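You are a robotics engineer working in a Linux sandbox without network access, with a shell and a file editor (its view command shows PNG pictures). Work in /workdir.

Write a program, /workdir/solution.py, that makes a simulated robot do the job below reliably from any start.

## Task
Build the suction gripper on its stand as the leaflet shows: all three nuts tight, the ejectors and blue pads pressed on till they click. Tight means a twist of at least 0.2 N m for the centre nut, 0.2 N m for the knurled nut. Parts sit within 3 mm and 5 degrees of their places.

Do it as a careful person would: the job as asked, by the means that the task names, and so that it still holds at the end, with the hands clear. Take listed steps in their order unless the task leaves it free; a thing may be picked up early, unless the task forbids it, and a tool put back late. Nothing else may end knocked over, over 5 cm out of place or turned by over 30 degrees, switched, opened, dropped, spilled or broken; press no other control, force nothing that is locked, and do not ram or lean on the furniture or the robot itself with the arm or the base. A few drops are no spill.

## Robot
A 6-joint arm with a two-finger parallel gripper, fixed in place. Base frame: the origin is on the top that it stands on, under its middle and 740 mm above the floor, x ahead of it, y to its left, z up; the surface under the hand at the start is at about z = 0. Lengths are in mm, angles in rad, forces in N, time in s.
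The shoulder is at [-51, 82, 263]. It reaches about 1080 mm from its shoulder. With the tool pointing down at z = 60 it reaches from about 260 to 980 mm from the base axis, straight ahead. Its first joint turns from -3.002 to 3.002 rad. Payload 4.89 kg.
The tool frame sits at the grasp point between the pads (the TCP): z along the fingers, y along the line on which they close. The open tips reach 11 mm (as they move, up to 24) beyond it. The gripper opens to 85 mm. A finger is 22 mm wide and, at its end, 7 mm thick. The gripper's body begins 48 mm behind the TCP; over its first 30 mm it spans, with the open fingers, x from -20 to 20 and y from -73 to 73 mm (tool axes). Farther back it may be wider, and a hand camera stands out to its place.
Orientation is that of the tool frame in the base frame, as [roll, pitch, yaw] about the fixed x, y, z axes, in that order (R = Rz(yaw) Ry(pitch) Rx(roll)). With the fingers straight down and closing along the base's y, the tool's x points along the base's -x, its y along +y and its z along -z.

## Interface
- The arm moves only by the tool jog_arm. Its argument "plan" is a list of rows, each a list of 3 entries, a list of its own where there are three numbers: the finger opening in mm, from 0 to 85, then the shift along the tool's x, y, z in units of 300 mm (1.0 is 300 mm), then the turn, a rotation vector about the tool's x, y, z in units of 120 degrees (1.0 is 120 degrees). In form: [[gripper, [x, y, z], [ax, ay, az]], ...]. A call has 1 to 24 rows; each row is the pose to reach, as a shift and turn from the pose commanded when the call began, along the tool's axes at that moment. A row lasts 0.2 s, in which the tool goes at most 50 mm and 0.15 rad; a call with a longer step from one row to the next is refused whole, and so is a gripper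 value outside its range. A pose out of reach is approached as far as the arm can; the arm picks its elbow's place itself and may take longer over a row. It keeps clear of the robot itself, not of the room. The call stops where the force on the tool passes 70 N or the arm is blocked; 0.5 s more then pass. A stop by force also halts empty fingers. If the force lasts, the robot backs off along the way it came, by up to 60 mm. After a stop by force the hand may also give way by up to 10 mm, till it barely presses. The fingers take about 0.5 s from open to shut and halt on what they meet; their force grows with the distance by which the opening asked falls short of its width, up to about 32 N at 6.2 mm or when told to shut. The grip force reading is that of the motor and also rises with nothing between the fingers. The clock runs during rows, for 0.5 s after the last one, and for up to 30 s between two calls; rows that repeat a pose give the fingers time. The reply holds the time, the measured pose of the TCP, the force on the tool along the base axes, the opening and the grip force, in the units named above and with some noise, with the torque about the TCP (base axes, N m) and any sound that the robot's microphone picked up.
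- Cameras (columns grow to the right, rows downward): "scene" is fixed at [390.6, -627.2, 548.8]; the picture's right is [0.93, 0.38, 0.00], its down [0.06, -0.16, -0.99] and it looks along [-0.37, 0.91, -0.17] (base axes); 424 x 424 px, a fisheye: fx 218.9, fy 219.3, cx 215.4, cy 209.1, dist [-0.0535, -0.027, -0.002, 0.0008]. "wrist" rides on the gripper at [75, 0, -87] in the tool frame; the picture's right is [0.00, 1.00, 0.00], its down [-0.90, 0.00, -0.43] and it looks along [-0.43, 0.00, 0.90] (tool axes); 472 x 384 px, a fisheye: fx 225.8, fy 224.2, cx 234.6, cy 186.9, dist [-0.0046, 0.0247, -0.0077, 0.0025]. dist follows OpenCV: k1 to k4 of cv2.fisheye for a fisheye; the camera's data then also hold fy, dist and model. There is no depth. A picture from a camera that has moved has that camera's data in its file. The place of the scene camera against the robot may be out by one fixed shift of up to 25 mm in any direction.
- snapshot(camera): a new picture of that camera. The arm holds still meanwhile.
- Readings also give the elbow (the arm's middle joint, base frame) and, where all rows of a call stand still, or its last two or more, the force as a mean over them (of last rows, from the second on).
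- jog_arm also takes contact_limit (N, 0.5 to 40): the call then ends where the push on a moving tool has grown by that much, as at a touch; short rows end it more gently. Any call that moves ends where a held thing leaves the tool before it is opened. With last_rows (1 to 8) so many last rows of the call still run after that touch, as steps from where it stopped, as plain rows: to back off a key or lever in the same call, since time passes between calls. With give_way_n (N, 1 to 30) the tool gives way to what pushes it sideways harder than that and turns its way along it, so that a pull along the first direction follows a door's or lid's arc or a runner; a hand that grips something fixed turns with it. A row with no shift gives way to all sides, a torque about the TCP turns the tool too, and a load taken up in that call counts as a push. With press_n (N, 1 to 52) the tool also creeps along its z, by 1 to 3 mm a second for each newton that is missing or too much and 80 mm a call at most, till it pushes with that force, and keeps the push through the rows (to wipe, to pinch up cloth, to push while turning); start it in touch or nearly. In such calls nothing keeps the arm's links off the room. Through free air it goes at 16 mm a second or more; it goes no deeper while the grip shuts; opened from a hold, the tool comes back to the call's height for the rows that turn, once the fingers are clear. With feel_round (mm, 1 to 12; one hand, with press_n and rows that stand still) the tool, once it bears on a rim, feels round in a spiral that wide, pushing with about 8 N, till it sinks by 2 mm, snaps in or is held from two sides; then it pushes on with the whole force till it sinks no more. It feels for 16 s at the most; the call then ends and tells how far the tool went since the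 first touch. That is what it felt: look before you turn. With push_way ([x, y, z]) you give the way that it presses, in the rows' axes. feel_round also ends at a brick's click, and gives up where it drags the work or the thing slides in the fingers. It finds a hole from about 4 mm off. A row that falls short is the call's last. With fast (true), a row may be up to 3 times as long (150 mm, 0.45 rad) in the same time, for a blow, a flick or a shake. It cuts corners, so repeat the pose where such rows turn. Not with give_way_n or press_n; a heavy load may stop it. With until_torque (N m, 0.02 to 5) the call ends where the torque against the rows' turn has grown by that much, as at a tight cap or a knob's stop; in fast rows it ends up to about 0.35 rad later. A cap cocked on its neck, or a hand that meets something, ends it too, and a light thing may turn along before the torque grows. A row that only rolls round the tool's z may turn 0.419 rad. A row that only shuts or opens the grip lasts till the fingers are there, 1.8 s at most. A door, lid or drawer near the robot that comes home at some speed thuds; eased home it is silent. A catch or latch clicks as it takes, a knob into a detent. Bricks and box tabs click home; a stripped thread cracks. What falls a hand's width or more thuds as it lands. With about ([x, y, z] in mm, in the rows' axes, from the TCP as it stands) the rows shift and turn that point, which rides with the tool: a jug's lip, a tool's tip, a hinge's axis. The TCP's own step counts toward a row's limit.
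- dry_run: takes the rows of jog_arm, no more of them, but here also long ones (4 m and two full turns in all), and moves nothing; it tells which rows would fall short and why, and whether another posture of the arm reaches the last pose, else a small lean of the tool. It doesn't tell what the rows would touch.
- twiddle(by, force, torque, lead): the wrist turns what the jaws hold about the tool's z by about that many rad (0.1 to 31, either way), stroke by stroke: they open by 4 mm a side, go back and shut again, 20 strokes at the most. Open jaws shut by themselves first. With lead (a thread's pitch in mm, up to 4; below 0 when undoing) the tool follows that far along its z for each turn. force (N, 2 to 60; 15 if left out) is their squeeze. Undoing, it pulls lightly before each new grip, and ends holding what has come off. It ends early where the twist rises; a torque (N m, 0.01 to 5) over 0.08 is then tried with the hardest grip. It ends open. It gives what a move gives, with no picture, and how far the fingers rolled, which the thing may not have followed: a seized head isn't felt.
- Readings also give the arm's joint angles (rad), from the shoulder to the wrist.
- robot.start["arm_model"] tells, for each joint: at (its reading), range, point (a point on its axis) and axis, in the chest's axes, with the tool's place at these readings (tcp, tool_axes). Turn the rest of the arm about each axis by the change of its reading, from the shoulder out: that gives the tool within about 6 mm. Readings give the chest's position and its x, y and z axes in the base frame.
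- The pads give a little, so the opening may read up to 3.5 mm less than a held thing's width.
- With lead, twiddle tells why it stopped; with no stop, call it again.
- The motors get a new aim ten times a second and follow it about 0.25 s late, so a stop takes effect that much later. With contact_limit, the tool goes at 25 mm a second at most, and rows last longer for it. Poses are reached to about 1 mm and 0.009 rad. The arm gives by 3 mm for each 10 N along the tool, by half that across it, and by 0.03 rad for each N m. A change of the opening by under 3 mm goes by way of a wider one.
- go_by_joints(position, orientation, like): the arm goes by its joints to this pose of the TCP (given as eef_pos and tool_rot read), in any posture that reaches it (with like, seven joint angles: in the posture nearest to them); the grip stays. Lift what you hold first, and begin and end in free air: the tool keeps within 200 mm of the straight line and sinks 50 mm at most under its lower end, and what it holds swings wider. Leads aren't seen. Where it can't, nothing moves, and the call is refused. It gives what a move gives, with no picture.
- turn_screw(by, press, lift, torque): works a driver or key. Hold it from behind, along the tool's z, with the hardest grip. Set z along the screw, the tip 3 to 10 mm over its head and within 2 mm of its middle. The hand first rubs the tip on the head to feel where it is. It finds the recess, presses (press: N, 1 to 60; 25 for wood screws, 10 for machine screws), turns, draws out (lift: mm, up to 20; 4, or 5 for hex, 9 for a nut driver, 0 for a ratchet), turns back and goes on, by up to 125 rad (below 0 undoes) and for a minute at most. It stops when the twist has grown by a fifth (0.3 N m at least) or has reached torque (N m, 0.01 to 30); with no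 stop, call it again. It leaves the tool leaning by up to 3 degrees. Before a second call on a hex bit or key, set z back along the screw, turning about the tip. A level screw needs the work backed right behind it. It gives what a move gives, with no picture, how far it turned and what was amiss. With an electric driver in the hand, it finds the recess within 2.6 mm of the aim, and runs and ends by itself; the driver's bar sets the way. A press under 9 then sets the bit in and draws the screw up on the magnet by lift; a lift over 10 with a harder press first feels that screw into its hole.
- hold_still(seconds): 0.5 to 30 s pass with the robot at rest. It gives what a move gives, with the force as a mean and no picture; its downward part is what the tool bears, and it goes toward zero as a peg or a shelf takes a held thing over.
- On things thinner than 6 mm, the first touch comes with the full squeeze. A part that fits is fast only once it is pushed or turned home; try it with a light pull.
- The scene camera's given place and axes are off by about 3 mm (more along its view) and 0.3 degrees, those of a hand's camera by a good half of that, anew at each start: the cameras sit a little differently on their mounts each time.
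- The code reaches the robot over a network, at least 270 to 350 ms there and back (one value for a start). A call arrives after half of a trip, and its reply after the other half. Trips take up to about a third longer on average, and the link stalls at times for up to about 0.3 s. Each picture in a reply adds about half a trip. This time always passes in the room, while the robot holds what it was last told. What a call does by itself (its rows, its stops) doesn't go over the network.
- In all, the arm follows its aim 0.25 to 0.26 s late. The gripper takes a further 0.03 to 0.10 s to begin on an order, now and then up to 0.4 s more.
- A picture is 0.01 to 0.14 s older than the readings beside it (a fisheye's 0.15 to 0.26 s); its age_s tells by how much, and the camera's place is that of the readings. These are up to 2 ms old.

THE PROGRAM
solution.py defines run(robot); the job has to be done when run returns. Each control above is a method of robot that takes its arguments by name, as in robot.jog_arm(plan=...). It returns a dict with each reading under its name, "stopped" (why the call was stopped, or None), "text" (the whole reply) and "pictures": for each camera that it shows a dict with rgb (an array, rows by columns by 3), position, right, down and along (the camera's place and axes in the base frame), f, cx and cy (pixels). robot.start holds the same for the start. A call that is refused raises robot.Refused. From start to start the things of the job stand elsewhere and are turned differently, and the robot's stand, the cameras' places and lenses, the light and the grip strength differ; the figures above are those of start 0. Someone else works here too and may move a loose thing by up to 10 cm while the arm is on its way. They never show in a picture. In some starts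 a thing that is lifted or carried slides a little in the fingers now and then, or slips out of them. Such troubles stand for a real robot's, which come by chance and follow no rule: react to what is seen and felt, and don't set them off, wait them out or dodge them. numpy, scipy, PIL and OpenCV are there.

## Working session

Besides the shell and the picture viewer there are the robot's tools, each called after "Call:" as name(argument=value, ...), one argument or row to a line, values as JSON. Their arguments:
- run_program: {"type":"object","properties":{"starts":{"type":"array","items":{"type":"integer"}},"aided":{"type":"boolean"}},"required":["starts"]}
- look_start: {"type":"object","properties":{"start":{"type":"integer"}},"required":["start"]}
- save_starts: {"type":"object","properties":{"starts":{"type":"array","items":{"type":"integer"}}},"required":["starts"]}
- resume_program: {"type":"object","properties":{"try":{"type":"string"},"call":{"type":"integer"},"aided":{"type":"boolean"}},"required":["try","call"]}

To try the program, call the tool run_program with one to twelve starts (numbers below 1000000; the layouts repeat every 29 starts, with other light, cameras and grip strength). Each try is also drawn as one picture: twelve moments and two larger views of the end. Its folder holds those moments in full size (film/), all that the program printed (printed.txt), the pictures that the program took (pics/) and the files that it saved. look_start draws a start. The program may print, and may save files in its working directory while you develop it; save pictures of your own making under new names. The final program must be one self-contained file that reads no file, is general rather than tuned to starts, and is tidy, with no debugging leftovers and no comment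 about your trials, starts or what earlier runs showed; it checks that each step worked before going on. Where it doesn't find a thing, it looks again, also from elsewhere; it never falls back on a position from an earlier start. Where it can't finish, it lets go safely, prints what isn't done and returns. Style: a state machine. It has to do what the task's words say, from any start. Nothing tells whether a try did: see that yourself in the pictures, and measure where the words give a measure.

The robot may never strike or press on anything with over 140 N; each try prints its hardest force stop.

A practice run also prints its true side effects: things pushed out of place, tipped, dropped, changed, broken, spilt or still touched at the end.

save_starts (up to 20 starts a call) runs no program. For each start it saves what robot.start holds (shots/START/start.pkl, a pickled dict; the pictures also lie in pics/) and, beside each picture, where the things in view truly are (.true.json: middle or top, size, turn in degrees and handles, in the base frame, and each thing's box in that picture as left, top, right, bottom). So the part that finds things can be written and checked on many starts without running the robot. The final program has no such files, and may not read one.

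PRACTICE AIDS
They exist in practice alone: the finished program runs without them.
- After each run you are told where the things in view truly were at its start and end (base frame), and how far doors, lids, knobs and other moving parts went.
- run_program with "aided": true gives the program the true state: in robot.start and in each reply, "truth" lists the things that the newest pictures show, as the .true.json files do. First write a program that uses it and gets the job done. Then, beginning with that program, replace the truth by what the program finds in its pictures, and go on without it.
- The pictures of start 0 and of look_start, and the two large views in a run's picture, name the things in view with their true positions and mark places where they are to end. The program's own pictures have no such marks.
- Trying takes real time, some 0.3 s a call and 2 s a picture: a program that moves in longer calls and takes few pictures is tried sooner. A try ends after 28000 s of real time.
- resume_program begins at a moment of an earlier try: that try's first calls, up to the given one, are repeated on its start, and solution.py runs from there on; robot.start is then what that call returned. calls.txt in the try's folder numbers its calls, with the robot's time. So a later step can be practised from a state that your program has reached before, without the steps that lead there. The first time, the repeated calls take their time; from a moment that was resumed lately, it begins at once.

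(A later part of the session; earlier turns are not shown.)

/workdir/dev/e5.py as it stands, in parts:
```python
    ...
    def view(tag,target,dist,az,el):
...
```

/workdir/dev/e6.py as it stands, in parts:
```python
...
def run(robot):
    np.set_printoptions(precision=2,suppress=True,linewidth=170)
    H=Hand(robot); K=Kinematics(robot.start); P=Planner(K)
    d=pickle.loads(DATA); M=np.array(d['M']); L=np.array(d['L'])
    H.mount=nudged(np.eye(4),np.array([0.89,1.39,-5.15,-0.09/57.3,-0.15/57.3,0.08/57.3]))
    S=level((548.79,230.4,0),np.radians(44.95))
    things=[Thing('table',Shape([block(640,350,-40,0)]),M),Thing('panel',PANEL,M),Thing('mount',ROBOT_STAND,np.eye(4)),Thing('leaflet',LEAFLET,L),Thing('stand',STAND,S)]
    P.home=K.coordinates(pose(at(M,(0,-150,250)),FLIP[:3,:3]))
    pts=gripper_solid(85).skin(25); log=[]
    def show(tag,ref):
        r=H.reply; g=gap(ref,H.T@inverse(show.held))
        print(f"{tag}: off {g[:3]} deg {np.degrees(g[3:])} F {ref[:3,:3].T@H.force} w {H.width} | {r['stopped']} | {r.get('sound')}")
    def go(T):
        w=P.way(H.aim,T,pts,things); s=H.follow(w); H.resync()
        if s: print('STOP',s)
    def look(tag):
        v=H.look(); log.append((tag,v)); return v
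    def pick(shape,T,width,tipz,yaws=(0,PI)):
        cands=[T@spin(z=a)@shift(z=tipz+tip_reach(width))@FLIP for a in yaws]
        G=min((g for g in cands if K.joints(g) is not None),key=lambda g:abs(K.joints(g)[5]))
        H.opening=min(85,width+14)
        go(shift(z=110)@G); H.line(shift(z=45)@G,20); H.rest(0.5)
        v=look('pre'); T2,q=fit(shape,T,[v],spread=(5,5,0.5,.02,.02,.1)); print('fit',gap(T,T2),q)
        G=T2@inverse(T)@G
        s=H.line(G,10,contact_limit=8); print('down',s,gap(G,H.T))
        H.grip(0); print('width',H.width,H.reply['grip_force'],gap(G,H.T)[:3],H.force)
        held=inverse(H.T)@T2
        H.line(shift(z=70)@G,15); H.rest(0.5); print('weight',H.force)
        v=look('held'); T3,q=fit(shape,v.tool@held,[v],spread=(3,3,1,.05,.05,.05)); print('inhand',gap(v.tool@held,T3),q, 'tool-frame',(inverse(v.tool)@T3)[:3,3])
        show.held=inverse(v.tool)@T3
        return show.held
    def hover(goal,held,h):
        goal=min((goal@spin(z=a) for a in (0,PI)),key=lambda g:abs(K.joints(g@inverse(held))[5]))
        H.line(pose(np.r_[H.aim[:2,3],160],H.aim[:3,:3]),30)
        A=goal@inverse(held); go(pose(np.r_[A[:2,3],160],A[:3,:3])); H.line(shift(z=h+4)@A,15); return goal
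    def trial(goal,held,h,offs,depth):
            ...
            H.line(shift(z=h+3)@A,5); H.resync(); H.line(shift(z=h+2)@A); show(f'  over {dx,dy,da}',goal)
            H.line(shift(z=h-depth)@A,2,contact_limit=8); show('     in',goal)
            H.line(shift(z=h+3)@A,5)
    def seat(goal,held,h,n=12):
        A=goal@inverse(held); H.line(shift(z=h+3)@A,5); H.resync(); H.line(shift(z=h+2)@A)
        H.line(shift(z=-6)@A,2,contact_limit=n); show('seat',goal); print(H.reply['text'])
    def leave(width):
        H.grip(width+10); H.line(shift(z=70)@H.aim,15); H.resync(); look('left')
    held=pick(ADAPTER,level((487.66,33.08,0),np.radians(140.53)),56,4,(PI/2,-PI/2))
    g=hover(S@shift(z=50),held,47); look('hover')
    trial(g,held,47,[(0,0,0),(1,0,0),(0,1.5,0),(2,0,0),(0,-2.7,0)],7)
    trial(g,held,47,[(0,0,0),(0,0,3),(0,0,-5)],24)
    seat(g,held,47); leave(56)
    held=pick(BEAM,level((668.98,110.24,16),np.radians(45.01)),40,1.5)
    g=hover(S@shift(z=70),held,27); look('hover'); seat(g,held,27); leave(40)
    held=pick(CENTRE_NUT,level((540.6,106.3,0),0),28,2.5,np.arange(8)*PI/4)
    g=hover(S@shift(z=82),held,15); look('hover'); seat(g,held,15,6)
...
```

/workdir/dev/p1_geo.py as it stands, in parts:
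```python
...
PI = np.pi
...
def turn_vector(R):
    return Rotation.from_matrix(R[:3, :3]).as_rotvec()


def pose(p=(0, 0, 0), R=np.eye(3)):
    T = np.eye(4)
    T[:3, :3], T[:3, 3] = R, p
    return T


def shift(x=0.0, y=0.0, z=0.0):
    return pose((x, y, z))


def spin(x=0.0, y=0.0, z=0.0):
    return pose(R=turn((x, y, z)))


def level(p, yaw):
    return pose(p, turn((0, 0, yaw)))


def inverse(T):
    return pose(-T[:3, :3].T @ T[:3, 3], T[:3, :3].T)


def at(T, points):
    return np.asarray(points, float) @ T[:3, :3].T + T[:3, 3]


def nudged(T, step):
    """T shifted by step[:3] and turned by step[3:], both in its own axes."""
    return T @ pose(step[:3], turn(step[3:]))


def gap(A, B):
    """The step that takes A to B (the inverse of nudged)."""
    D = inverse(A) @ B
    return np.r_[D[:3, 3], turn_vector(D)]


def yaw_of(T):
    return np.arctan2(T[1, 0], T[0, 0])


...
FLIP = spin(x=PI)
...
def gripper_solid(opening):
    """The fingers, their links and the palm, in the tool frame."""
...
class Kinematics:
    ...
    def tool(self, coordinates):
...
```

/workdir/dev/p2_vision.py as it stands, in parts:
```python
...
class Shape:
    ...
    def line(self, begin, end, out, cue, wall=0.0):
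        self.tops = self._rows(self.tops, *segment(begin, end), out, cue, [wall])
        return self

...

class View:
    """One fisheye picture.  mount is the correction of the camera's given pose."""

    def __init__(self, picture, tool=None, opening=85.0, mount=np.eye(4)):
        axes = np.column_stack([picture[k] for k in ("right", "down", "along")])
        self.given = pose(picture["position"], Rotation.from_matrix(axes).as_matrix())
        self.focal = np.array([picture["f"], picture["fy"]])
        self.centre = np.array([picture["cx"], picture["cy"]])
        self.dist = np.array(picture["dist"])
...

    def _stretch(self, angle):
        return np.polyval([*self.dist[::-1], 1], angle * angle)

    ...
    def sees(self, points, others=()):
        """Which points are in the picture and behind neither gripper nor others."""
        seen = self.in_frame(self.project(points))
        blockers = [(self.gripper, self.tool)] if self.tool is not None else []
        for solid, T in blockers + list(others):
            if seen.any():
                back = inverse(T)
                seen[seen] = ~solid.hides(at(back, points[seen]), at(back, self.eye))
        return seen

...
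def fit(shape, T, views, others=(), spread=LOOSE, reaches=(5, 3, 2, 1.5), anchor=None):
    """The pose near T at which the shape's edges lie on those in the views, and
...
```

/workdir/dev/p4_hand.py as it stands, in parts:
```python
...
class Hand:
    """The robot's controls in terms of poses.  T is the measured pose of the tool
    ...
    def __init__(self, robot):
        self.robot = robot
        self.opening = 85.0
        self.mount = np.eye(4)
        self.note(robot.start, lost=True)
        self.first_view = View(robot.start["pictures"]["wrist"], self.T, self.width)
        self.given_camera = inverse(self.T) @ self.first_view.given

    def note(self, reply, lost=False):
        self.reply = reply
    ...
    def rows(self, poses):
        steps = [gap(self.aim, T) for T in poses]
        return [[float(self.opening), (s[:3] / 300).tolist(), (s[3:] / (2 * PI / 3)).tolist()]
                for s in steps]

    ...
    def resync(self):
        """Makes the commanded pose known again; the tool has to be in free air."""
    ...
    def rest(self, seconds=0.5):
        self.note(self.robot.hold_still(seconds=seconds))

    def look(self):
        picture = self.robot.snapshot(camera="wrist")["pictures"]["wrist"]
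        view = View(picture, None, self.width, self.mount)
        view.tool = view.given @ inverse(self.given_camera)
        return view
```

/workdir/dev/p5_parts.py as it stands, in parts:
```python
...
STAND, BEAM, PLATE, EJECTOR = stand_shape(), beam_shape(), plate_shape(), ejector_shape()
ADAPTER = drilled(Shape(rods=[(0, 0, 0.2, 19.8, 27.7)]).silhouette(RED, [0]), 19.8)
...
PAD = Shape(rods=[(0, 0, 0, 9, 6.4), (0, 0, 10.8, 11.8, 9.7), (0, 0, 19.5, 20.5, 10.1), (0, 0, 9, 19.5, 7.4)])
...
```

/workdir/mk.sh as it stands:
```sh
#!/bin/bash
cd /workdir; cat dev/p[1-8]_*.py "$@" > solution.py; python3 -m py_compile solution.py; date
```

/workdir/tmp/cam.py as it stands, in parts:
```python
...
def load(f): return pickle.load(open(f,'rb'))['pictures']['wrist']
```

View /workdir/runs/014_start9/film.png

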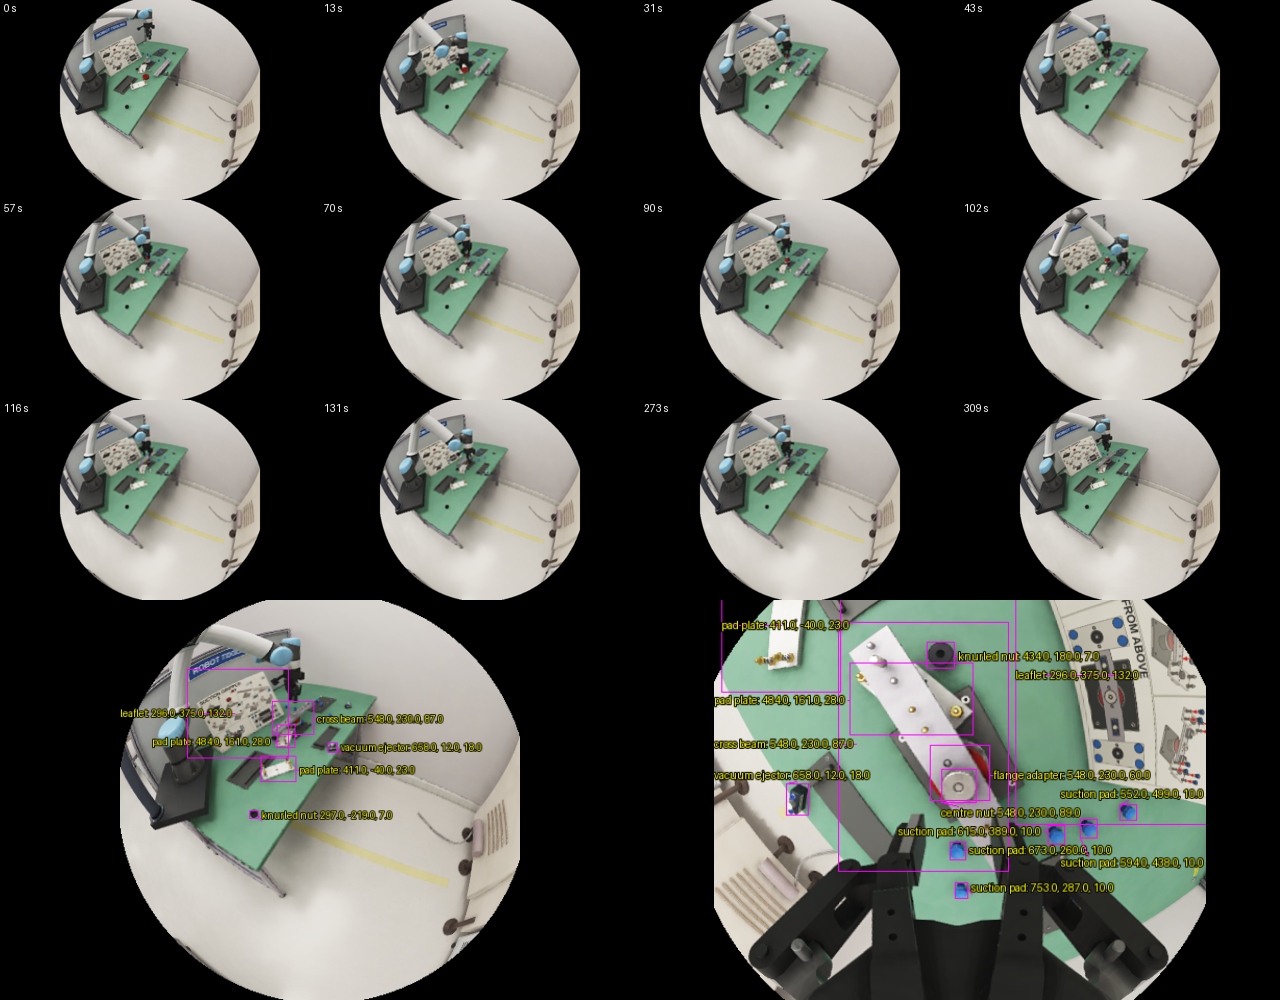

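```bash
cd /workdir && cat > tmp/v6.py <<'E'
exec(open('/workdir/tmp/lib.py').read())
for r in sorted(glob.glob('shots/*/start.pkl'))[:10]:
    s=pickle.load(open(r,'rb')); T=pose(s['eef_pos'],Rotation.from_euler('xyz',s['tool_rot']).as_matrix())
    v=View(s['pictures']['wrist']); C=inverse(T)@v.given
    print(r,s['eef_pos'],s['tool_rot'],C[:3,3],np.degrees(turn_vector(C)))
for n in ['stand0','stand1','stand2','adapter0','adapter1','plate1','ej1']:
    s=pickle.load(open(f'runs/006_start1/{n}.pkl','rb'))
    if 'eef_pos' not in s: print(s.keys()); continue
    T=pose(s['eef_pos'],Rotation.from_euler('xyz',s['tool_rot']).as_matrix()); v=View(s['pictures']['wrist']); C=inverse(T)@v.given
    print(n,s['eef_pos'],C[:3,3],np.degrees(turn_vector(C)))
E
python3 tmp/v6.py; ls runs/014_start9/pics | head -5; cat dev/e3.py | head -30
```

```text
shots/0/start.pkl [253.0, 489.0, 376.0] [3.141, 0.0, -3.14] [ 75.9    0.57 -87.2 ] [-20.06 -20.04  88.28]
shots/1/start.pkl [281.5, 420.5, 362.0] [-3.141, 0.0, -3.142] [ 74.9   -0.88 -87.4 ] [-19.98 -19.97  88.44]
shots/10/start.pkl [471.4, -197.9, 355.8] [-3.14, 0.0, 3.142] [ 75.1    1.29 -87.2 ] [-20.02 -19.89  88.37]
shots/11/start.pkl [200.6, 439.4, 359.7] [3.142, 0.0, 3.14] [ 74.2    0.35 -87.2 ] [-19.92 -20.01  88.37]
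shots/12/start.pkl [374.9, 390.1, 292.4] [3.141, 0.0, 3.141] [ 76.    -0.59 -87.3 ] [-19.97 -19.99  88.26]
shots/13/start.pkl [436.0, 151.0, 351.6] [-3.141, 0.0, -3.141] [ 75.2    0.69 -87.2 ] [-20.   -19.94  88.46]
shots/14/start.pkl [481.4, 27.3, 310.2] [3.142, 0.0, -3.141] [ 74.2   -1.09 -87.3 ] [-20.03 -19.9   88.37]
shots/15/start.pkl [620.0, 99.6, 373.8] [3.141, 0.0, -3.142] [ 74.1    1.02 -87.2 ] [-19.97 -20.06  88.34]
shots/16/start.pkl [411.6, 414.0, 288.7] [3.141, 0.0, -3.14] [ 74.8   -1.03 -87.2 ] [-19.94 -20.07  88.36]
shots/17/start.pkl [-27.1, 559.8, 315.3] [-3.141, 0.0, 3.14] [ 74.4    0.93 -87.4 ] [-19.99 -19.98  88.33]
dict_keys(['stopped', 'text', 'taken', 'truth', 'pictures'])
dict_keys(['stopped', 'text', 'taken', 'truth', 'pictures'])
dict_keys(['stopped', 'text', 'taken', 'truth', 'pictures'])
dict_keys(['stopped', 'text', 'taken', 'truth', 'pictures'])
dict_keys(['stopped', 'text', 'taken', 'truth', 'pictures'])
dict_keys(['stopped', 'text', 'taken', 'truth', 'pictures'])
dict_keys(['stopped', 'text', 'taken', 'truth', 'pictures'])
000_scene.json
000_scene.png
000_wrist.json
000_wrist.png
006_wrist.json
def run(robot):
    np.set_printoptions(precision=2,suppress=True,linewidth=170)
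    H=Hand(robot); K=Kinematics(robot.start)
    S={'aim':H.T}
    def go(P,n,**o):
        steps=[gap(S['aim'],T) for T in P]
        r=H.note(robot.jog_arm(plan=[[85.,(s[:3]/300).tolist(),(s[3:]/(2*PI/3)).tolist()] for s in steps],**o))
        S['aim']=P[-1]; rep(n)
    def rep(n): print(n.ljust(10),H.T[:3,3]-S['aim'][:3,3],(K.joints(H.T)-K.joints(S['aim']))*1000)
    def ln(T,n,step=45,**o): go(between(S['aim'],T,step),n,**o)
    ln(level([280,500,330],PI*1.2)@FLIP,'a')
    G=level([280,500,220],PI*1.2)@FLIP
    ln(G,'down')
    for i in range(2): H.rest(2); rep('rest')
    go([G]*5,'still')
    for rpt in range(2):
        for d in [(0,0,30),(0,0,-30),(10,0,0),(-10,0,0),(0,10,0),(0,-10,0)]:
            G=G@shift(*d); ln(G,str(d).replace(' ',''),step=45 if rpt==0 else 3)
    for i in range(8): G=G@shift(0.3,0,0); ln(G,'x+.3')
    for i in range(8): G=G@shift(0,0.3,0); ln(G,'y+.3')
    for i in range(6): G=G@shift(0,0,5); ln(G,'z+5',step=1)
    for i in range(3):
        go([G@pose([0,0,0],turn(np.array([1,1,1])*a*(-1)**k)) for k,a in enumerate([.02,.015,.01,.007,.005,.003,.002,0])],'dither')
    for i in range(3): G=G@spin(z=0.5); ln(G,'rz')
```

```bash
cd /workdir && python3 - <<'E'
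s=open('dev/e6.py').read()
s=s.replace("g=gap(ref,H.T@inverse(show.held))","g=gap(ref,H.T@show.held)")
s=s.replace("| {r['stopped']} | {r.get('sound')}\")","t {r['time_s']} | {[l for l in r['text'].splitlines() if l.split(':')[0] not in STD]}\")")
s=s.replace("def run(robot):","STD=('time_s','eef_pos','tool_rot','wrist_force','mean force','moment','width','grip_force','joint angles','elbow','joints allow a turn about the tool\\'s z of','chest position','chest axes')\ndef run(robot):")
s=s.replace("v=H.look(); log.append((tag,v)); return v","H.rest(0.5); v=H.look(); log.append((tag,v)); N=v.given@inverse(NOM); print('LOOK',tag,'p',H.T[:3,3],'yaw',round(yaw_of(H.T),2),'cam-read base',N[:3,3]-H.T[:3,3],'tool',gap(H.T,N)*[1,1,1,57,57,57],'read-aim',H.T[:3,3]-H.aim[:3,3]); return v")
s=s.replace("    def show(","    NOM=pose([75,0,-87.25],H.given_camera[:3,:3]); print(H.given_camera)\n    def show(")
a=s.index("    held=pick(ADAPTER")
s=s[:a]+'''    G=level(at(M,(0,-170,260)),0)@FLIP
    for p,y in [((0,-170,260),0),((0,-170,260),1.5),((0,-170,260),3),((0,-170,260),4.5),((250,-170,160),3),((-200,-250,160),3)]:
        go(level(at(M,p),y+1.5)@FLIP); look('x')
    held=pick(ADAPTER,level((487.66,33.08,0),np.radians(140.53)),56,4,(PI/2,-PI/2))
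    g=hover(S@shift(z=50),held,47); look('hover'); h=47
    for mode in ('give','feel','hard'):
      for dx,dy,da in [(0,0,0),(1.3,0,0),(0,-1.3,2),(-2.2,0,-3)]:
        A=g@shift(dx,dy)@spin(z=np.radians(da))@inverse(held)
        H.line(shift(z=h+3)@A,10); H.resync(); H.line(shift(z=h+1.5)@A); show(f'{mode} over {dx,dy,da}',g)
        if mode=='hard': H.line(shift(z=3)@A,3,contact_limit=25); show('    in',g)
        else:
          for k in range(2):
            o=dict(press_n=10,give_way_n=1.5) if mode=='give' else dict(press_n=10,feel_round=4)
            H.note(robot.jog_arm(plan=H.rows([H.aim]*(15 if mode=='give' else 4)),**o),lost=True); show('    in',g)
            if gap(g,H.T@held)[2]<2: break
        H.aim=H.T if not H.sure else H.aim
        H.line(pose(np.r_[H.aim[:2,3],(shift(z=h+3)@A)[2,3]],H.aim[:3,:3]),8); show('    out',g); H.sure=False
    v=look('held'); T3,q=fit(ADAPTER,v.tool@held,[v],spread=(3,3,1,.05,.05,.05)); print('inhand',gap(v.tool@held,T3),q)
'''
open('dev/e7.py','w').write(s)
E
./mk.sh tmp/data.py dev/e7.py
```

```text
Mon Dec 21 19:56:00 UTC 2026
```

Call:
run_program(
  starts=[9],
)

```text
start 9: the program ran to its end; ended at 238 s after 104 calls; force stops 0; side effects: grip hub is still touched; picture: runs/015_start9/film.png
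truly, at the start (base frame, mm): flange adapter middle [487.0, 33.0, 10.0], turned 141.0 degrees; cross beam middle [668.0, 110.0, 33.0], turned 45.0 degrees; pad plate middle [411.0, -40.0, 23.0], turned 98.0 degrees; pad plate middle [484.0, 161.0, 28.0], turned 153.0 degrees; centre nut middle [540.0, 106.0, 7.0], turned -141.0 degrees; knurled nut middle [297.0, -219.0, 7.0], turned -42.0 degrees; knurled nut middle [434.0, 180.0, 7.0], turned -60.0 degrees; vacuum ejector middle [658.0, 12.0, 18.0], turned -12.0 degrees; vacuum ejector middle [899.0, 374.0, 18.0], turned -170.0 degrees; suction pad middle [552.0, 499.0, 10.0], turned 53.0 degrees; suction pad middle [673.0, 260.0, 10.0], turned 80.0 degrees; suction pad middle [615.0, 389.0, 10.0], turned 88.0 degrees; suction pad middle [594.0, 438.0, 10.0], turned 156.0 degrees; suction pad middle [753.0, 287.0, 10.0], turned -164.0 degrees; suction pad middle [749.0, 424.0, 18.0], turned -34.0 degrees; suction pad middle [588.0, 249.0, 20.0], turned -149.0 degrees
truly, at the end (base frame, mm): flange adapter middle [545.0, 229.0, 111.0], turned 42.0 degrees; cross beam middle [668.0, 110.0, 33.0], turned 45.0 degrees; pad plate middle [411.0, -40.0, 23.0], turned 98.0 degrees; pad plate middle [484.0, 161.0, 28.0], turned 153.0 degrees; centre nut middle [540.0, 106.0, 7.0], turned -141.0 degrees; knurled nut middle [297.0, -219.0, 7.0], turned -42.0 degrees; knurled nut middle [434.0, 180.0, 7.0], turned -60.0 degrees; vacuum ejector middle [658.0, 12.0, 18.0], turned -12.0 degrees; vacuum ejector middle [899.0, 374.0, 18.0], turned -170.0 degrees; suction pad middle [552.0, 499.0, 10.0], turned 53.0 degrees; suction pad middle [673.0, 260.0, 10.0], turned 80.0 degrees; suction pad middle [615.0, 389.0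, 10.0], turned 88.0 degrees; suction pad middle [594.0, 438.0, 10.0], turned 156.0 degrees; suction pad middle [753.0, 287.0, 10.0], turned -164.0 degrees; suction pad middle [749.0, 424.0, 18.0], turned -34.0 degrees; suction pad middle [588.0, 249.0, 20.0], turned -149.0 degrees
2 ] w 55.4 t 186.4 | []
feel over (-2.2, 0, -3): off [-2.33  0.12 49.16] deg [-0.14 -0.15 -2.75] F [0.14 0.14 2.2 ] w 55.4 t 189.7 | []
    in: off [-0.06 -1.   31.96] deg [-0.14 -0.16 -2.12] F [0.15 0.25 4.88] w 55.4 t 194.9 | ['the tool went since the first touch: [2.2, 0.9, -17.4]', 'stopped in row 4: it sank and bears again, or is held from two sides; the commanded pose is now the measured one']
    in: off [ 0.29 -1.11  1.97] deg [ 0.37 -0.5  -0.46] F [0.06 0.87 4.35] w 55.4 t 202.9 | ['the tool went since the first touch: [0.5, -0.3, -29.7]', 'stopped in row 4: it sank and bears again, or is held from two sides; the commanded pose is now the measured one']
    out: off [ 1.14 -1.11 49.67] deg [ 0.37 -0.5  -0.46] F [ 0.   -0.57 -1.2 ] w 55.4 t 205.2 | []
hard over (0, 0, 0): off [ 0.45 -0.3  48.36] deg [ 0.09 -0.04  0.06] F [ 0.14 -0.57 -1.  ] w 55.4 t 208.3 | []
    in: off [ 0.5  -0.69  2.46] deg [-0.02  0.01  0.17] F [ 0.08 -5.02  0.1 ] w 55.4 t 212.4 | []
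    out: off [ 0.57  1.28 49.16] deg [0.15 0.01 0.06] F [-0.    0.57 -1.1 ] w 55.4 t 214.4 | []
hard over (1.3, 0, 0): off [ 1.56  0.44 49.16] deg [0.15 0.01 0.06] F [ 1.7   0.57 -1.2 ] w 55.4 t 217.6 | []
    in: off [ 1.7   0.44 48.36] deg [0.15 0.01 0.06] F [-0.07  0.35 -0.9 ] w 55.4 t 219.4 | ["stopped in row 5: the force on the tool changed by as much as was asked; the commanded pose now lies on the row's line, as far along as the tool got"]
    out: off [ 0.93 -0.2  50.06] deg [0.15 0.01 0.06] F [-0.57 -0.71 -1.5 ] w 55.4 t 220.5 | []
hard over (0, -1.3, 2): off [-0.21 -0.87 48.86] deg [0.15 0.02 2.06] F [-0.07  0.78 -0.5 ] w 55.4 t 223.7 | []
    in: off [ 0.29 -1.4   3.46] deg [0.09 0.01 1.55] F [-2.26 -0.57  3.5 ] w 55.4 t 227.8 | []
    out: off [-0.78  0.4  50.46] deg [0.15 0.02 2.01] F [ 0.28 -0.28 -1.7 ] w 55.4 t 229.8 | []
hard over (-2.2, 0, -3): off [-1.97 -0.16 48.36] deg [ 0.21  0.01 -2.86] F [-0.28 -0.42 -0.7 ] w 55.4 t 233.0 | []
    in: off [-2.32 -0.23 45.96] deg [ 0.21  0.01 -2.86] F [ 0.28  0.   -1.3 ] w 55.4 t 234.9 | ["stopped in row 6: the force on the tool changed by as much as was asked; the commanded pose now lies on the row's line, as far along as the tool got"]
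    out: off [-2.53 -0.3  49.56] deg [ 0.21  0.01 -2.86] F [ 1.48  0.35 -0.8 ] w 55.4 t 236.0 | []
LOOK held p [546.6 227.6 123.2] yaw 2.3 cam-read base [ 0.74  0.99 -0.02] tool [ 0.24  1.21  0.01 -0.04 -0.09  0.09] read-aim [-0.1  -0.2  -0.44]
inhand [ 0.04  0.3   0.61 -0.01 -0.01  0.03] 0.6415292726362244
```

```bash
cd /workdir; sed 's/stopped in row \([0-9]*\): //; s/; the commanded pose[a-z ,'"'"']*//; s/the tool went since the first touch/went/' runs/015_start9/printed.txt | cut -c1-210 | head -50
```

```text
[[  0.    -0.9   -0.43  74.3 ]
 [  1.     0.    -0.     1.12]
 [  0.    -0.43   0.9  -87.4 ]
 [  0.     0.     0.     1.  ]]
LOOK x p [595.3 178.8 260. ] yaw 1.5 cam-read base [0.93 0.83 0.08] tool [ 0.89  0.87 -0.08 -0.09 -0.02  0.04] read-aim [ 0.63  0.22 -0.03]
LOOK x p [594.3 179.  260.8] yaw 3.0 cam-read base [ 0.94  0.67 -0.16] tool [-0.84  0.8   0.16  0.01  0.01  0.01] read-aim [-0.37  0.42  0.77]
LOOK x p [594.3 178.  260.5] yaw -1.79 cam-read base [ 0.47  0.56 -0.34] tool [-0.65 -0.34  0.34  0.02  0.15  0.05] read-aim [-0.37 -0.58  0.47]
LOOK x p [594.1 178.9 260.8] yaw -0.29 cam-read base [ 0.99  0.36 -0.32] tool [ 0.84 -0.63  0.31 -0.12  0.07  0.09] read-aim [-0.57  0.32  0.77]
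LOOK x p [772.2 355.7 161.7] yaw -1.78 cam-read base [ 0.89  0.35 -0.3 ] tool [-0.53 -0.8   0.29  0.05  0.15  0.03] read-aim [0.77 0.33 1.68]
LOOK x p [510.7 -18.3 160.5] yaw -1.78 cam-read base [ 0.68  0.21 -0.11] tool [-0.35 -0.62  0.11  0.    0.12  0.01] read-aim [0.86 1.12 0.47]
LOOK pre p [489.   33.3  69.2] yaw -2.26 cam-read base [ 0.63  0.59 -0.01] tool [-0.86 -0.12  0.01 -0.01  0.01  0.03] read-aim [1.34 0.22 0.42]
fit [ 0.06  0.09 -0.39  0.02  0.    0.  ] 0.96
down None [-0.36  1.13  0.27  0.    0.   -0.  ]
width 55.4 40.0 [-0.23  1.29  0.07] [-0.25 -0.07  0.41]
weight [ 0.19  0.19 -1.27]
LOOK held p [486.4  32.   92.9] yaw -2.26 cam-read base [ 0.91  0.55 -0.23] tool [-1.   -0.35  0.22 -0.01  0.06  0.08] read-aim [-1.35 -1.4  -0.48]
inhand [ 2.37 -0.08  0.06  0.   -0.    0.  ] 0.8828125 tool-frame [ 0.09  1.19 23.63]
LOOK hover p [547.9 230.3 124.1] yaw 2.35 cam-read base [0.65 0.71 0.1 ] tool [ 0.05  0.96 -0.11 -0.05 -0.04  0.05] read-aim [-0.26  0.67 -0.54]
give over (0, 0, 0): off [-0.28 -0.18 49.06] deg [-0.14 -0.16 -0.17] F [ 1.49 -1.06 -1.8 ] w 55.4 t 59.2 | []
    in: off [-0.21 -0.49 27.36] deg [ 0.15  0.01 -0.17] F [ 0.54 -1.12  3.56] w 55.4 t 63.0 | []
    in: off [-0.02 -0.8   3.56] deg [ 0.26 -0.27 -0.17] F [-0.09 -0.16  4.56] w 55.4 t 66.9 | []
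    out: off [-0.3  -0.89 45.86] deg [ 0.38 -0.27 -0.11] F [-0.64 -0.07 -1.4 ] w 55.4 t 68.9 | []
give over (1.3, 0, 0): off [ 1.14  0.24 50.05] deg [-0.14  0.19 -0.11] F [-0.42 -1.98  0.3 ] w 55.4 t 72.2 | []
    in: off [ 0.08 -0.58 11.55] deg [ 0.09  0.18 -0.17] F [-0.47 -1.24  0.51] w 55.4 t 76.1 | []
    in: off [ 0.57 -0.87  3.56] deg [ 0.26 -0.16 -0.17] F [-0.56 -0.6   7.1 ] w 55.4 t 80.0 | []
    out: off [ 1.   -0.09 47.16] deg [ 0.61  0.01 -0.17] F [ 0.57 -0.28 -0.6 ] w 55.4 t 82.0 | []
give over (0, -1.3, 2): off [ 0.1  -1.51 47.95] deg [-0.03  0.3   2.12] F [-0.5   1.06 -1.9 ] w 55.4 t 85.3 | []
    in: off [-0.16 -0.72 16.25] deg [-0.14  0.24  1.55] F [0.49 0.38 1.16] w 55.4 t 89.1 | []
    in: off [-0.12 -0.86  3.36] deg [ 0.21 -0.21  1.43] F [0.04 0.48 5.79] w 55.4 t 92.9 | []
    out: off [-0.35 -1.57 46.36] deg [ 0.38 -0.15  1.43] F [ 2.33 -0.63 -1.2 ] w 55.4 t 95.0 | []
give over (-2.2, 0, -3): off [-1.15 -0.69 50.36] deg [-0.03 -0.27 -2.98] F [2.4  0.28 2.  ] w 55.4 t 98.2 | []
    in: off [-0.23 -0.64 33.15] deg [-0.13  0.42 -2.35] F [ 0.9  -0.03  4.73] w 55.4 t 102.1 | []
    in: off [-0.2  -0.66 33.05] deg [-0.02  0.19 -2.23] F [0.37 0.01 8.83] w 55.4 t 105.9 | []
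    out: off [-0.23 -0.39 45.35] deg [-0.02  0.24 -2.81] F [ 4.88 -1.48 -0.2 ] w 55.4 t 107.4 | []
feel over (0, 0, 0): off [-0.47 -0.13 49.26] deg [-0.19  0.13  0.12] F [ 1.98 -2.26 -0.6 ] w 55.4 t 110.7 | []
    in: off [ 0.26 -0.85  3.07] deg [ 0.78 -0.27  0.63] F [ 0.21 -1.75  1.81] w 55.4 t 117.4 | ['went: [0.9, -0.2, -32.1]', 'it sank and bears again, or is held from two sides]
    in: off [-0.2  -1.05  3.07] deg [ 0.49 -0.69  0.23] F [-0.23  0.25  6.11] w 55.4 t 121.9 | ['went: [-0.5, -0.4, 0.1]', 'it sank and bears again, or is held from two sides]
    out: off [ 1.17 -0.55 50.77] deg [ 0.49 -0.74  0.23] F [-0.21 -0.07 -0.9 ] w 55.4 t 123.9 | []
feel over (1.3, 0, 0): off [ 0.88 -0.36 47.36] deg [0.09 0.13 0.23] F [-2.97 -1.56 -0.4 ] w 55.4 t 127.4 | []
    in: off [ 0.74 -0.51  2.87] deg [ 0.38 -0.57  0.86] F [-0.1  -0.99  4.58] w 55.4 t 150.0 | ['went: [0.1, -0.2, -0.6]']
    in: off [-0.27 -1.19  2.78] deg [ 0.49 -0.86  0.05] F [-0.89 -0.82  6.75] w 55.4 t 154.6 | ['went: [-0.2, -1.0, 0.1]', 'it sank and bears again, or is held from two sides]
    out: off [-0.48 -1.12 49.18] deg [ 0.49 -0.86  0.05] F [-0.07 -0.5  -0.4 ] w 55.4 t 156.7 | []
feel over (0, -1.3, 2): off [-0.16 -1.09 47.86] deg [ 0.15 -0.27  1.83] F [-0.42 -0.85 -1.1 ] w 55.4 t 160.1 | []
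    in: off [ 0.63 -1.32  2.67] deg [ 0.37 -0.8  -0.17] F [0.15 0.19 1.59] w 55.4 t 166.8 | ['went: [0.4, -0.1, -20.6]', 'it sank and bears again, or is held from two sides]
    in: off [ 0.39 -1.09  2.27] deg [ 0.89 -0.57  0.34] F [-0.42 -0.06  6.35] w 55.4 t 184.3 | ['went: [0.1, -0.4, -0.4]']
    out: off [ 0.86 -1.49 45.58] deg [ 1.29 -0.69  0.34] F [-0.86 11.88 -5.2 ] w 55.4 t 186.4 | []
feel over (-2.2, 0, -3): off [-2.33  0.12 49.16] deg [-0.14 -0.15 -2.75] F [0.14 0.14 2.2 ] w 55.4 t 189.7 | []
    in: off [-0.06 -1.   31.96] deg [-0.14 -0.16 -2.12] F [0.15 0.25 4.88] w 55.4 t 194.9 | ['went: [2.2, 0.9, -17.4]', 'it sank and bears again, or is held from two sides]
    in: off [ 0.29 -1.11  1.97] deg [ 0.37 -0.5  -0.46] F [0.06 0.87 4.35] w 55.4 t 202.9 | ['went: [0.5, -0.3, -29.7]', 'it sank and bears again, or is held from two sides]
    out: off [ 1.14 -1.11 49.67] deg [ 0.37 -0.5  -0.46] F [ 0.   -0.57 -1.2 ] w 55.4 t 205.2 | []
```

```bash
cd /workdir
python3 - <<'E'
s=open('dev/p2_vision.py').read()
a=s.index('class View'); b=s.index('    def _stretch')
s=s[:a]+'''def given_pose(picture):
    axes = np.column_stack([picture[k] for k in ("right", "down", "along")])
    return pose(picture["position"], Rotation.from_matrix(axes).as_matrix())


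class View:
    """One fisheye picture, taken at this tool pose.  mount is the camera's pose on the tool."""

    def __init__(self, picture, tool, mount, opening):
        self.focal = np.array([picture["f"], picture["fy"]])
        self.centre = np.array([picture["cx"], picture["cy"]])
        self.dist = np.array(picture["dist"])
        self.rgb = np.asarray(picture["rgb"], np.uint8)
        self.tool, self.gripper = tool, gripper_solid(opening)
        self.remount(mount)
        self._slopes = None

    def remount(self, mount):
        self.pose = self.tool @ mount
        self.eye = self.pose[:3, 3]

'''+s[b:]
s=s.replace('''        blockers = [(self.gripper, self.tool)] if self.tool is not None else []
        for solid, T in blockers + list(others):''','''        for solid, T in [(self.gripper, self.tool), *others]:''')
open('dev/p2_vision.py','w').write(s)
s=open('dev/p4_hand.py').read()
s=s.replace('''        self.mount = np.eye(4)
        self.note(robot.start, lost=True)
        self.first_view = View(robot.start["pictures"]["wrist"], self.T, self.width)
        self.given_camera = inverse(self.T) @ self.first_view.given
''','''        self.note(robot.start, lost=True)
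        self.sightings = []
        self.mount = inverse(self.T) @ given_pose(robot.start["pictures"]["wrist"])
        self.first_view = self.view(robot.start["pictures"]["wrist"])
''')
a=s.index('    def look(self)')
s=s[:a]+'''    def view(self, picture):
        """A picture's own data give the pose of its moment, apart from two fixed shifts
        against the readings: one in the tool's axes and one in the base's."""
        given = given_pose(picture)
        self.sightings.append((self.T, given))
        tools, cameras = np.array(self.sightings[:30]).transpose(1, 0, 2, 3)
        terms = np.vstack([np.hstack([T[:3, :3], np.eye(3)]) for T in tools] + [0.1 * np.eye(6)[3:]])
        shifts = np.linalg.lstsq(terms, np.r_[(cameras - tools)[:, :3, 3].ravel(), 0, 0, 0], rcond=None)[0]
        twist = Rotation.from_matrix(tools[:, :3, :3].transpose(0, 2, 1) @ cameras[:, :3, :3]).mean()
        tool = shift(*-shifts[3:]) @ given @ inverse(pose(shifts[:3], twist.as_matrix()))
        return View(picture, tool, self.mount, self.width)

    def look(self):
        return self.view(self.robot.snapshot(camera="wrist")["pictures"]["wrist"])
'''
open('dev/p4_hand.py','w').write(s)

s=open('dev/e7.py').read()
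a=s.index("    H.mount=nudged"); b=s.index("    S=level")
s=s[:a]+"    a=np.arctan2(0.431,0.9023); H.mount=pose([75,0,-87.25],np.array([[0,1,0],[-np.cos(a),0,-np.sin(a)],[-np.sin(a),0,np.cos(a)]]).T)@nudged(np.eye(4),np.array([0.89,1.39,-5.15,-0.09/57.3,-0.15/57.3,0.08/57.3]))\n"+s[b:]
s=s.replace("S=level((548.79,230.4,0)","S=level((548.0,229.85,0)")
a=s.index("    NOM="); b=s.index("    def show("); s=s[:a]+s[b:]
a=s.index("        H.rest(0.5); v=H.look()"); b=s.index("    def pick(")
s=s[:a]+"        v=H.look(); log.append((tag,v)); return v\n"+s[b:]
s=s.replace("H.line(shift(z=45)@G,20); H.rest(0.5)","H.line(shift(z=45)@G,20)")
a=s.index("    G=level(at(M,(0,-170,260)),0)")
s=s[:a]+'''    for y in (0,2,4): go(level(at(M,(0,-170,260)),y+1.5)@FLIP); look('x')
    def put(shape,goal,held,h,forces=(10,),off=(0,0)):
        g=hover(goal,held,h); v=look('hover'); T3,q=fit(shape,v.tool@held,[v],spread=(3,3,1,.05,.05,.05)); print('hover inhand',gap(v.tool@held,T3),q)
        held=show.held=inverse(v.tool)@T3
        H.line(shift(z=h+1.5)@g@shift(*off)@inverse(held)); show('over',g)
        for f in forces:
            H.note(robot.jog_arm(plan=H.rows([H.aim]*15),press_n=f,give_way_n=1.5),lost=True); show(f'  press {f}',g)
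        return g
    held=pick(ADAPTER,level((487,32.6,0),np.radians(140.53)),56,4,(PI/2,-PI/2))
    put(ADAPTER,S@shift(z=50),held,47,(15,15)); leave(56)
    held=pick(BEAM,level((668.2,109.7,16),np.radians(45.01)),40,1.5)
    B=put(BEAM,S@shift(z=70),held,27,(12,12)); leave(40); B=S@shift(z=70)
    held=pick(PLATE,level((411.3,-39.5,2.2),np.radians(98))@spin(x=0.0),56,1.8,(PI/2,-PI/2))
    Pl=put(PLATE,B@shift(122,0,12),held,23,(12,12)); leave(50)
    held=pick(EJECTOR,level((658.4,12,0),np.radians(-12)),18,8)
    g=put(EJECTOR,B@shift(64,0,12),held,8,(4,8,14,22,32)); H.line(shift(z=3)@H.T,1,contact_limit=None or 30); show('pull',g); leave(18)
    for p,post in (((673,259.7,0),(17,51)),((752.8,286.7,0),(-17,51))):
        held=pick(PAD,level(p,PI/4),20,5)
        g=put(PAD,B@shift(122+post[0],post[1],12+33),held,9,(4,8,14,22) if post[0]>0 else (20,),(0,0) if post[0]>0 else (1.3,0.5)); H.line(shift(z=2)@H.T,1,contact_limit=30); show('pull',g); leave(20)
    pickle.dump([(t,v.rgb,v.pose,v.tool) for t,v in log],open('log.pkl','wb'))
'''
s=s.replace("H.line(pose(np.r_[H.aim[:2,3],160],H.aim[:3,:3]),30)","H.line(pose(np.r_[H.aim[:2,3],180],H.aim[:3,:3]),30)").replace("np.r_[A[:2,3],160]","np.r_[A[:2,3],180]").replace("go(shift(z=110)@G)","H.line(pose(np.r_[H.aim[:2,3],190],H.aim[:3,:3])); go(pose(np.r_[G[:2,3],190],G[:3,:3]))")
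open('dev/e8.py','w').write(s)
E
./mk.sh tmp/data.py dev/e8.py
```

```text
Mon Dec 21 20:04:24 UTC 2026
```

Call:
run_program(
  starts=[9],
)

```text
start 9: the program ran to its end; ended at 254 s after 135 calls; force stops 0; side effects: none; picture: runs/016_start9/film.png
truly, at the start (base frame, mm): flange adapter middle [487.0, 33.0, 10.0], turned 141.0 degrees; cross beam middle [668.0, 110.0, 33.0], turned 45.0 degrees; pad plate middle [411.0, -40.0, 23.0], turned 98.0 degrees; pad plate middle [484.0, 161.0, 28.0], turned 153.0 degrees; centre nut middle [540.0, 106.0, 7.0], turned -141.0 degrees; knurled nut middle [297.0, -219.0, 7.0], turned -42.0 degrees; knurled nut middle [434.0, 180.0, 7.0], turned -60.0 degrees; vacuum ejector middle [658.0, 12.0, 18.0], turned -12.0 degrees; vacuum ejector middle [899.0, 374.0, 18.0], turned -170.0 degrees; suction pad middle [552.0, 499.0, 10.0], turned 53.0 degrees; suction pad middle [673.0, 260.0, 10.0], turned 80.0 degrees; suction pad middle [615.0, 389.0, 10.0], turned 88.0 degrees; suction pad middle [594.0, 438.0, 10.0], turned 156.0 degrees; suction pad middle [753.0, 287.0, 10.0], turned -164.0 degrees; suction pad middle [749.0, 424.0, 18.0], turned -34.0 degrees; suction pad middle [588.0, 249.0, 20.0], turned -149.0 degrees
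truly, at the end (base frame, mm): flange adapter middle [548.0, 229.0, 60.0], turned 45.0 degrees; cross beam middle [549.0, 231.0, 89.0], turned 45.0 degrees; pad plate middle [636.0, 318.0, 95.0], turned 45.0 degrees; pad plate middle [484.0, 161.0, 28.0], turned 153.0 degrees; centre nut middle [540.0, 106.0, 7.0], turned -141.0 degrees; knurled nut middle [297.0, -219.0, 7.0], turned -42.0 degrees; knurled nut middle [434.0, 180.0, 7.0], turned -60.0 degrees; vacuum ejector middle [594.0, 276.0, 98.0], turned 45.0 degrees; suction pad middle [552.0, 499.0, 10.0], turned 53.0 degrees; suction pad middle [673.0, 260.0, 10.0], turned 80.0 degrees; suction pad middle [615.0, 389.0, 10.0], turned 88.0 degrees; suction pad middle [594.0, 438.0, 10.0], turned 156.0 degrees; suction pad middle [741.0, 484.0, 18.0], turned 24.0 degrees; leaflet middle [296.0, 375.0, 132.0], turned 33.0 degrees
 0.02 33.36]
hover inhand [-0.13 -0.08  0.19 -0.   -0.   -0.  ] 0.749789829452404
over: off [ 0.9  -1.05  9.73] deg [0.18 0.01 0.03] F [ 0.   -0.42 -0.5 ] w 18.0 t 147.3 | []
  press 4: off [ 1.39 -0.27  1.43] deg [0.18 0.01 0.03] F [ 0.3  -0.12  1.87] w 18.0 t 151.2 | []
  press 8: off [ 1.54 -0.41  0.13] deg [ 0.18  0.01 -0.09] F [-1.09  0.44  6.96] w 18.0 t 155.1 | []
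  press 14: off [ 1.6  -0.59 -2.87] deg [-0.12  0.63 -0.09] F [ 0.1   0.47 12.39] w 18.0 t 158.9 | ['heard: snap']
  press 22: off [ 1.64 -0.52 -3.17] deg [-0.13  0.92 -0.09] F [ 0.32  0.52 21.47] w 18.0 t 162.8 | []
  press 32: off [ 1.4  -0.81 -4.36] deg [-0.13  1.84 -0.2 ] F [ 1.32  0.2  31.07] w 18.0 t 166.7 | []
pull: off [ 1.46 -0.73 -4.26] deg [-0.13  1.61 -0.2 ] F [ 4.31 -0.77 23.8 ] w 18.0 t 168.4 | []
fit [ 0.47 -0.69 -0.07 -0.   -0.   -0.07] 0.9
down stopped in row 2: the force on the tool changed by as much as was asked; the commanded pose now lies on the row's line, as far along as the tool got [  1.76  18.41 -51.72  -0.03   0.    -0.08]
width 47.0 20.2 [  1.69  18.48 -52.12] [-19.22  13.47  13.94]
weight [-12.02   7.16   7.68]
inhand [-3.33 -1.83 -0.16  0.02 -0.01  0.  ] 0.0 tool-frame [  2.99 -22.56  80.79]
hover inhand [0. 0. 0. 0. 0. 0.] 0.0
over: off [ 0.38 -0.68 10.18] deg [-0.04 -0.02  0.01] F [ 0.   -0.28 -0.1 ] w 0.1 t 199.3 | []
  press 4: off [  0.1   -0.12 -14.22] deg [-0.04 -0.02  0.01] F [ 0.12 -0.05  0.04] w 0.1 t 203.2 | []
  press 8: off [ -0.82   0.24 -63.02] deg [-0.04 -0.02  0.01] F [ 0.19 -0.08  0.06] w 0.1 t 207.1 | []
  press 14: off [   0.26    1.31 -107.42] deg [-1.58 -0.27  0.09] F [0.48 1.6  5.61] w 0.1 t 210.9 | []
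  press 22: off [   0.77   -3.99 -112.98] deg [-6.11 -0.37  0.3 ] F [-0.48  2.08 19.18] w 0.1 t 214.9 | []
pull: off [   0.76   -3.69 -112.84] deg [-6.   -0.36  0.3 ] F [-0.22  4.03 17.5 ] w 0.1 t 216.4 | []
fit [ 0.4  -0.21 -0.09  0.   -0.   -0.05] 1.0
down None [-1.42  1.1  -0.25 -0.    0.   -0.  ]
width 20.0 40.2 [-1.49  1.03 -0.45] [ 0.21 -0.14 -0.18]
weight [-0.07  0.05  0.11]
inhand [ 0.64  1.38 -1.03  0.01  0.02  0.  ] 0.8637129603440594 tool-frame [ 0.81  0.35 30.62]
hover inhand [ 0.51 -0.07 -1.02  0.    0.03 -0.  ] 0.8070911664663534
over: off [ 1.38  0.76 11.56] deg [-0.11  0.25 -0.03] F [ 0.28  0.42 -0.3 ] w 20.0 t 242.7 | []
  press 20: off [  2.3    6.87 -11.52] deg [ 0.07 -0.26  0.03] F [-1.66  3.41 13.02] w 20.0 t 246.6 | []
pull: off [  2.09   7.23 -11.63] deg [ 0.47 -0.15 -0.  ] F [-2.62  0.35 11.7 ] w 20.0 t 248.0 | []
```

```bash
cd /workdir; sed 's/stopped in row \([0-9]*\): //; s/; the commanded pose[a-z ,'"'"']*//; s/the tool went since the first touch/went/' runs/016_start9/printed.txt | cut -c1-210
```

```text
fit [-0.33  0.29 -0.41  0.01  0.    0.  ] 0.9666666666666667
down None [-0.41  0.95 -0.75  0.01 -0.    0.  ]
width 55.3 39.9 [-0.43  1.09 -0.95] [-0.12 -0.14  0.59]
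weight [ 0.2  -0.21 -1.2 ]
inhand [ 1.07 -0.29  0.03  0.    0.   -0.  ] 0.9111111111111111 tool-frame [ 0.13 -0.08 24.69]
hover inhand [ 0.14 -0.19 -0.09 -0.02 -0.02  0.02] 0.6596191855862169
over: off [ 0.78 -0.72 48.22] deg [-0.12  0.03 -0.06] F [-0.99 -1.13 -1.7 ] w 55.3 t 37.1 | []
  press 15: off [ 0.54 -0.53 -0.78] deg [ 0.16 -0.55  0.05] F [-0.96  0.53  4.65] w 55.3 t 41.0 | []
  press 15: off [ 0.47 -0.46 -0.78] deg [ 0.16 -0.55 -0.06] F [ 0.95 -0.42 13.78] w 55.3 t 44.8 | []
fit [-0.12 -0.39  0.49 -0.   -0.01 -0.  ] 1.0
down None [ 0.8   0.59 -0.43  0.    0.    0.  ]
width 39.8 40.2 [ 0.88  0.66 -0.03] [ 0.01 -0.1   0.3 ]
weight [ 0.01 -0.15 -3.97]
inhand [ 0.54  0.71 -0.74 -0.    0.    0.  ] 0.9922480620155039 tool-frame [-1.34 -0.05 24.75]
hover inhand [ 0.01 -0.01  0.01 -0.    0.   -0.  ] 0.9505629422078177
over: off [ 1.39 -0.45 28.76] deg [ 0.04 -0.11 -0.1 ] F [ 0.14 -0.42 -3.8 ] w 39.8 t 72.8 | []
  press 12: off [ 0.54 -0.36  0.16] deg [-0.07 -0.11 -0.1 ] F [-1.32  1.07  1.23] w 39.8 t 76.7 | []
  press 12: off [ 0.54 -0.36  0.16] deg [-0.07 -0.11 -0.1 ] F [0.6  0.9  7.88] w 39.8 t 80.6 | []
fit [-0.45  0.17  0.49  0.02 -0.02 -0.  ] 0.947136563876652
down None [-0.9   0.92 -0.54  0.    0.   -0.  ]
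width 56.1 39.6 [-0.29  0.19 -0.45] [-0.34  0.37  2.66]
weight [-0.01  0.12 -1.18]
inhand [ 0.09  0.11 -0.67  0.01  0.    0.  ] 0.927007299270073 tool-frame [ 0.32 -0.06 22.69]
hover inhand [-0.02 -0.29 -0.09 -0.    0.   -0.  ] 0.8137994802198759
over: off [ 0.18  0.69 24.02] deg [0.22 0.11 0.11] F [-1.27 -0.28 -0.8 ] w 56.1 t 110.3 | []
  press 12: off [ 0.56 -0.04 -6.77] deg [-0.01  1.84  0.11] F [0.49 0.13 4.98] w 56.1 t 114.2 | []
  press 12: off [ 0.56  0.03 -7.16] deg [-0.01  2.01  0.11] F [ 0.04  0.04 10.39] w 56.1 t 118.0 | []
fit [ 0.74 -0.47 -0.6   0.    0.   -0.  ] 0.8955812574524757
down None [ 0.38 -1.24 -0.6   0.    0.   -0.  ]
width 18.0 39.9 [ 0.38 -1.24 -0.7 ] [-0.16 -0.02  0.13]
weight [-0.06  0.14  0.06]
inhand [-0.2  -1.32 -0.46 -0.    0.   -0.01] 0.8427423194340813 tool-frame [-0.23  0.02 33.36]
hover inhand [-0.13 -0.08  0.19 -0.   -0.   -0.  ] 0.749789829452404
over: off [ 0.9  -1.05  9.73] deg [0.18 0.01 0.03] F [ 0.   -0.42 -0.5 ] w 18.0 t 147.3 | []
  press 4: off [ 1.39 -0.27  1.43] deg [0.18 0.01 0.03] F [ 0.3  -0.12  1.87] w 18.0 t 151.2 | []
  press 8: off [ 1.54 -0.41  0.13] deg [ 0.18  0.01 -0.09] F [-1.09  0.44  6.96] w 18.0 t 155.1 | []
  press 14: off [ 1.6  -0.59 -2.87] deg [-0.12  0.63 -0.09] F [ 0.1   0.47 12.39] w 18.0 t 158.9 | ['heard: snap']
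  press 22: off [ 1.64 -0.52 -3.17] deg [-0.13  0.92 -0.09] F [ 0.32  0.52 21.47] w 18.0 t 162.8 | []
  press 32: off [ 1.4  -0.81 -4.36] deg [-0.13  1.84 -0.2 ] F [ 1.32  0.2  31.07] w 18.0 t 166.7 | []
pull: off [ 1.46 -0.73 -4.26] deg [-0.13  1.61 -0.2 ] F [ 4.31 -0.77 23.8 ] w 18.0 t 168.4 | []
fit [ 0.47 -0.69 -0.07 -0.   -0.   -0.07] 0.9
down the force on the tool changed by as much as was asked[  1.76  18.41 -51.72  -0.03   0.    -0.08]
width 47.0 20.2 [  1.69  18.48 -52.12] [-19.22  13.47  13.94]
weight [-12.02   7.16   7.68]
inhand [-3.33 -1.83 -0.16  0.02 -0.01  0.  ] 0.0 tool-frame [  2.99 -22.56  80.79]
hover inhand [0. 0. 0. 0. 0. 0.] 0.0
over: off [ 0.38 -0.68 10.18] deg [-0.04 -0.02  0.01] F [ 0.   -0.28 -0.1 ] w 0.1 t 199.3 | []
  press 4: off [  0.1   -0.12 -14.22] deg [-0.04 -0.02  0.01] F [ 0.12 -0.05  0.04] w 0.1 t 203.2 | []
  press 8: off [ -0.82   0.24 -63.02] deg [-0.04 -0.02  0.01] F [ 0.19 -0.08  0.06] w 0.1 t 207.1 | []
  press 14: off [   0.26    1.31 -107.42] deg [-1.58 -0.27  0.09] F [0.48 1.6  5.61] w 0.1 t 210.9 | []
  press 22: off [   0.77   -3.99 -112.98] deg [-6.11 -0.37  0.3 ] F [-0.48  2.08 19.18] w 0.1 t 214.9 | []
pull: off [   0.76   -3.69 -112.84] deg [-6.   -0.36  0.3 ] F [-0.22  4.03 17.5 ] w 0.1 t 216.4 | []
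fit [ 0.4  -0.21 -0.09  0.   -0.   -0.05] 1.0
down None [-1.42  1.1  -0.25 -0.    0.   -0.  ]
width 20.0 40.2 [-1.49  1.03 -0.45] [ 0.21 -0.14 -0.18]
weight [-0.07  0.05  0.11]
inhand [ 0.64  1.38 -1.03  0.01  0.02  0.  ] 0.8637129603440594 tool-frame [ 0.81  0.35 30.62]
hover inhand [ 0.51 -0.07 -1.02  0.    0.03 -0.  ] 0.8070911664663534
over: off [ 1.38  0.76 11.56] deg [-0.11  0.25 -0.03] F [ 0.28  0.42 -0.3 ] w 20.0 t 242.7 | []
  press 20: off [  2.3    6.87 -11.52] deg [ 0.07 -0.26  0.03] F [-1.66  3.41 13.02] w 20.0 t 246.6 | []
pull: off [  2.09   7.23 -11.63] deg [ 0.47 -0.15 -0.  ] F [-2.62  0.35 11.7 ] w 20.0 t 248.0 | []
```

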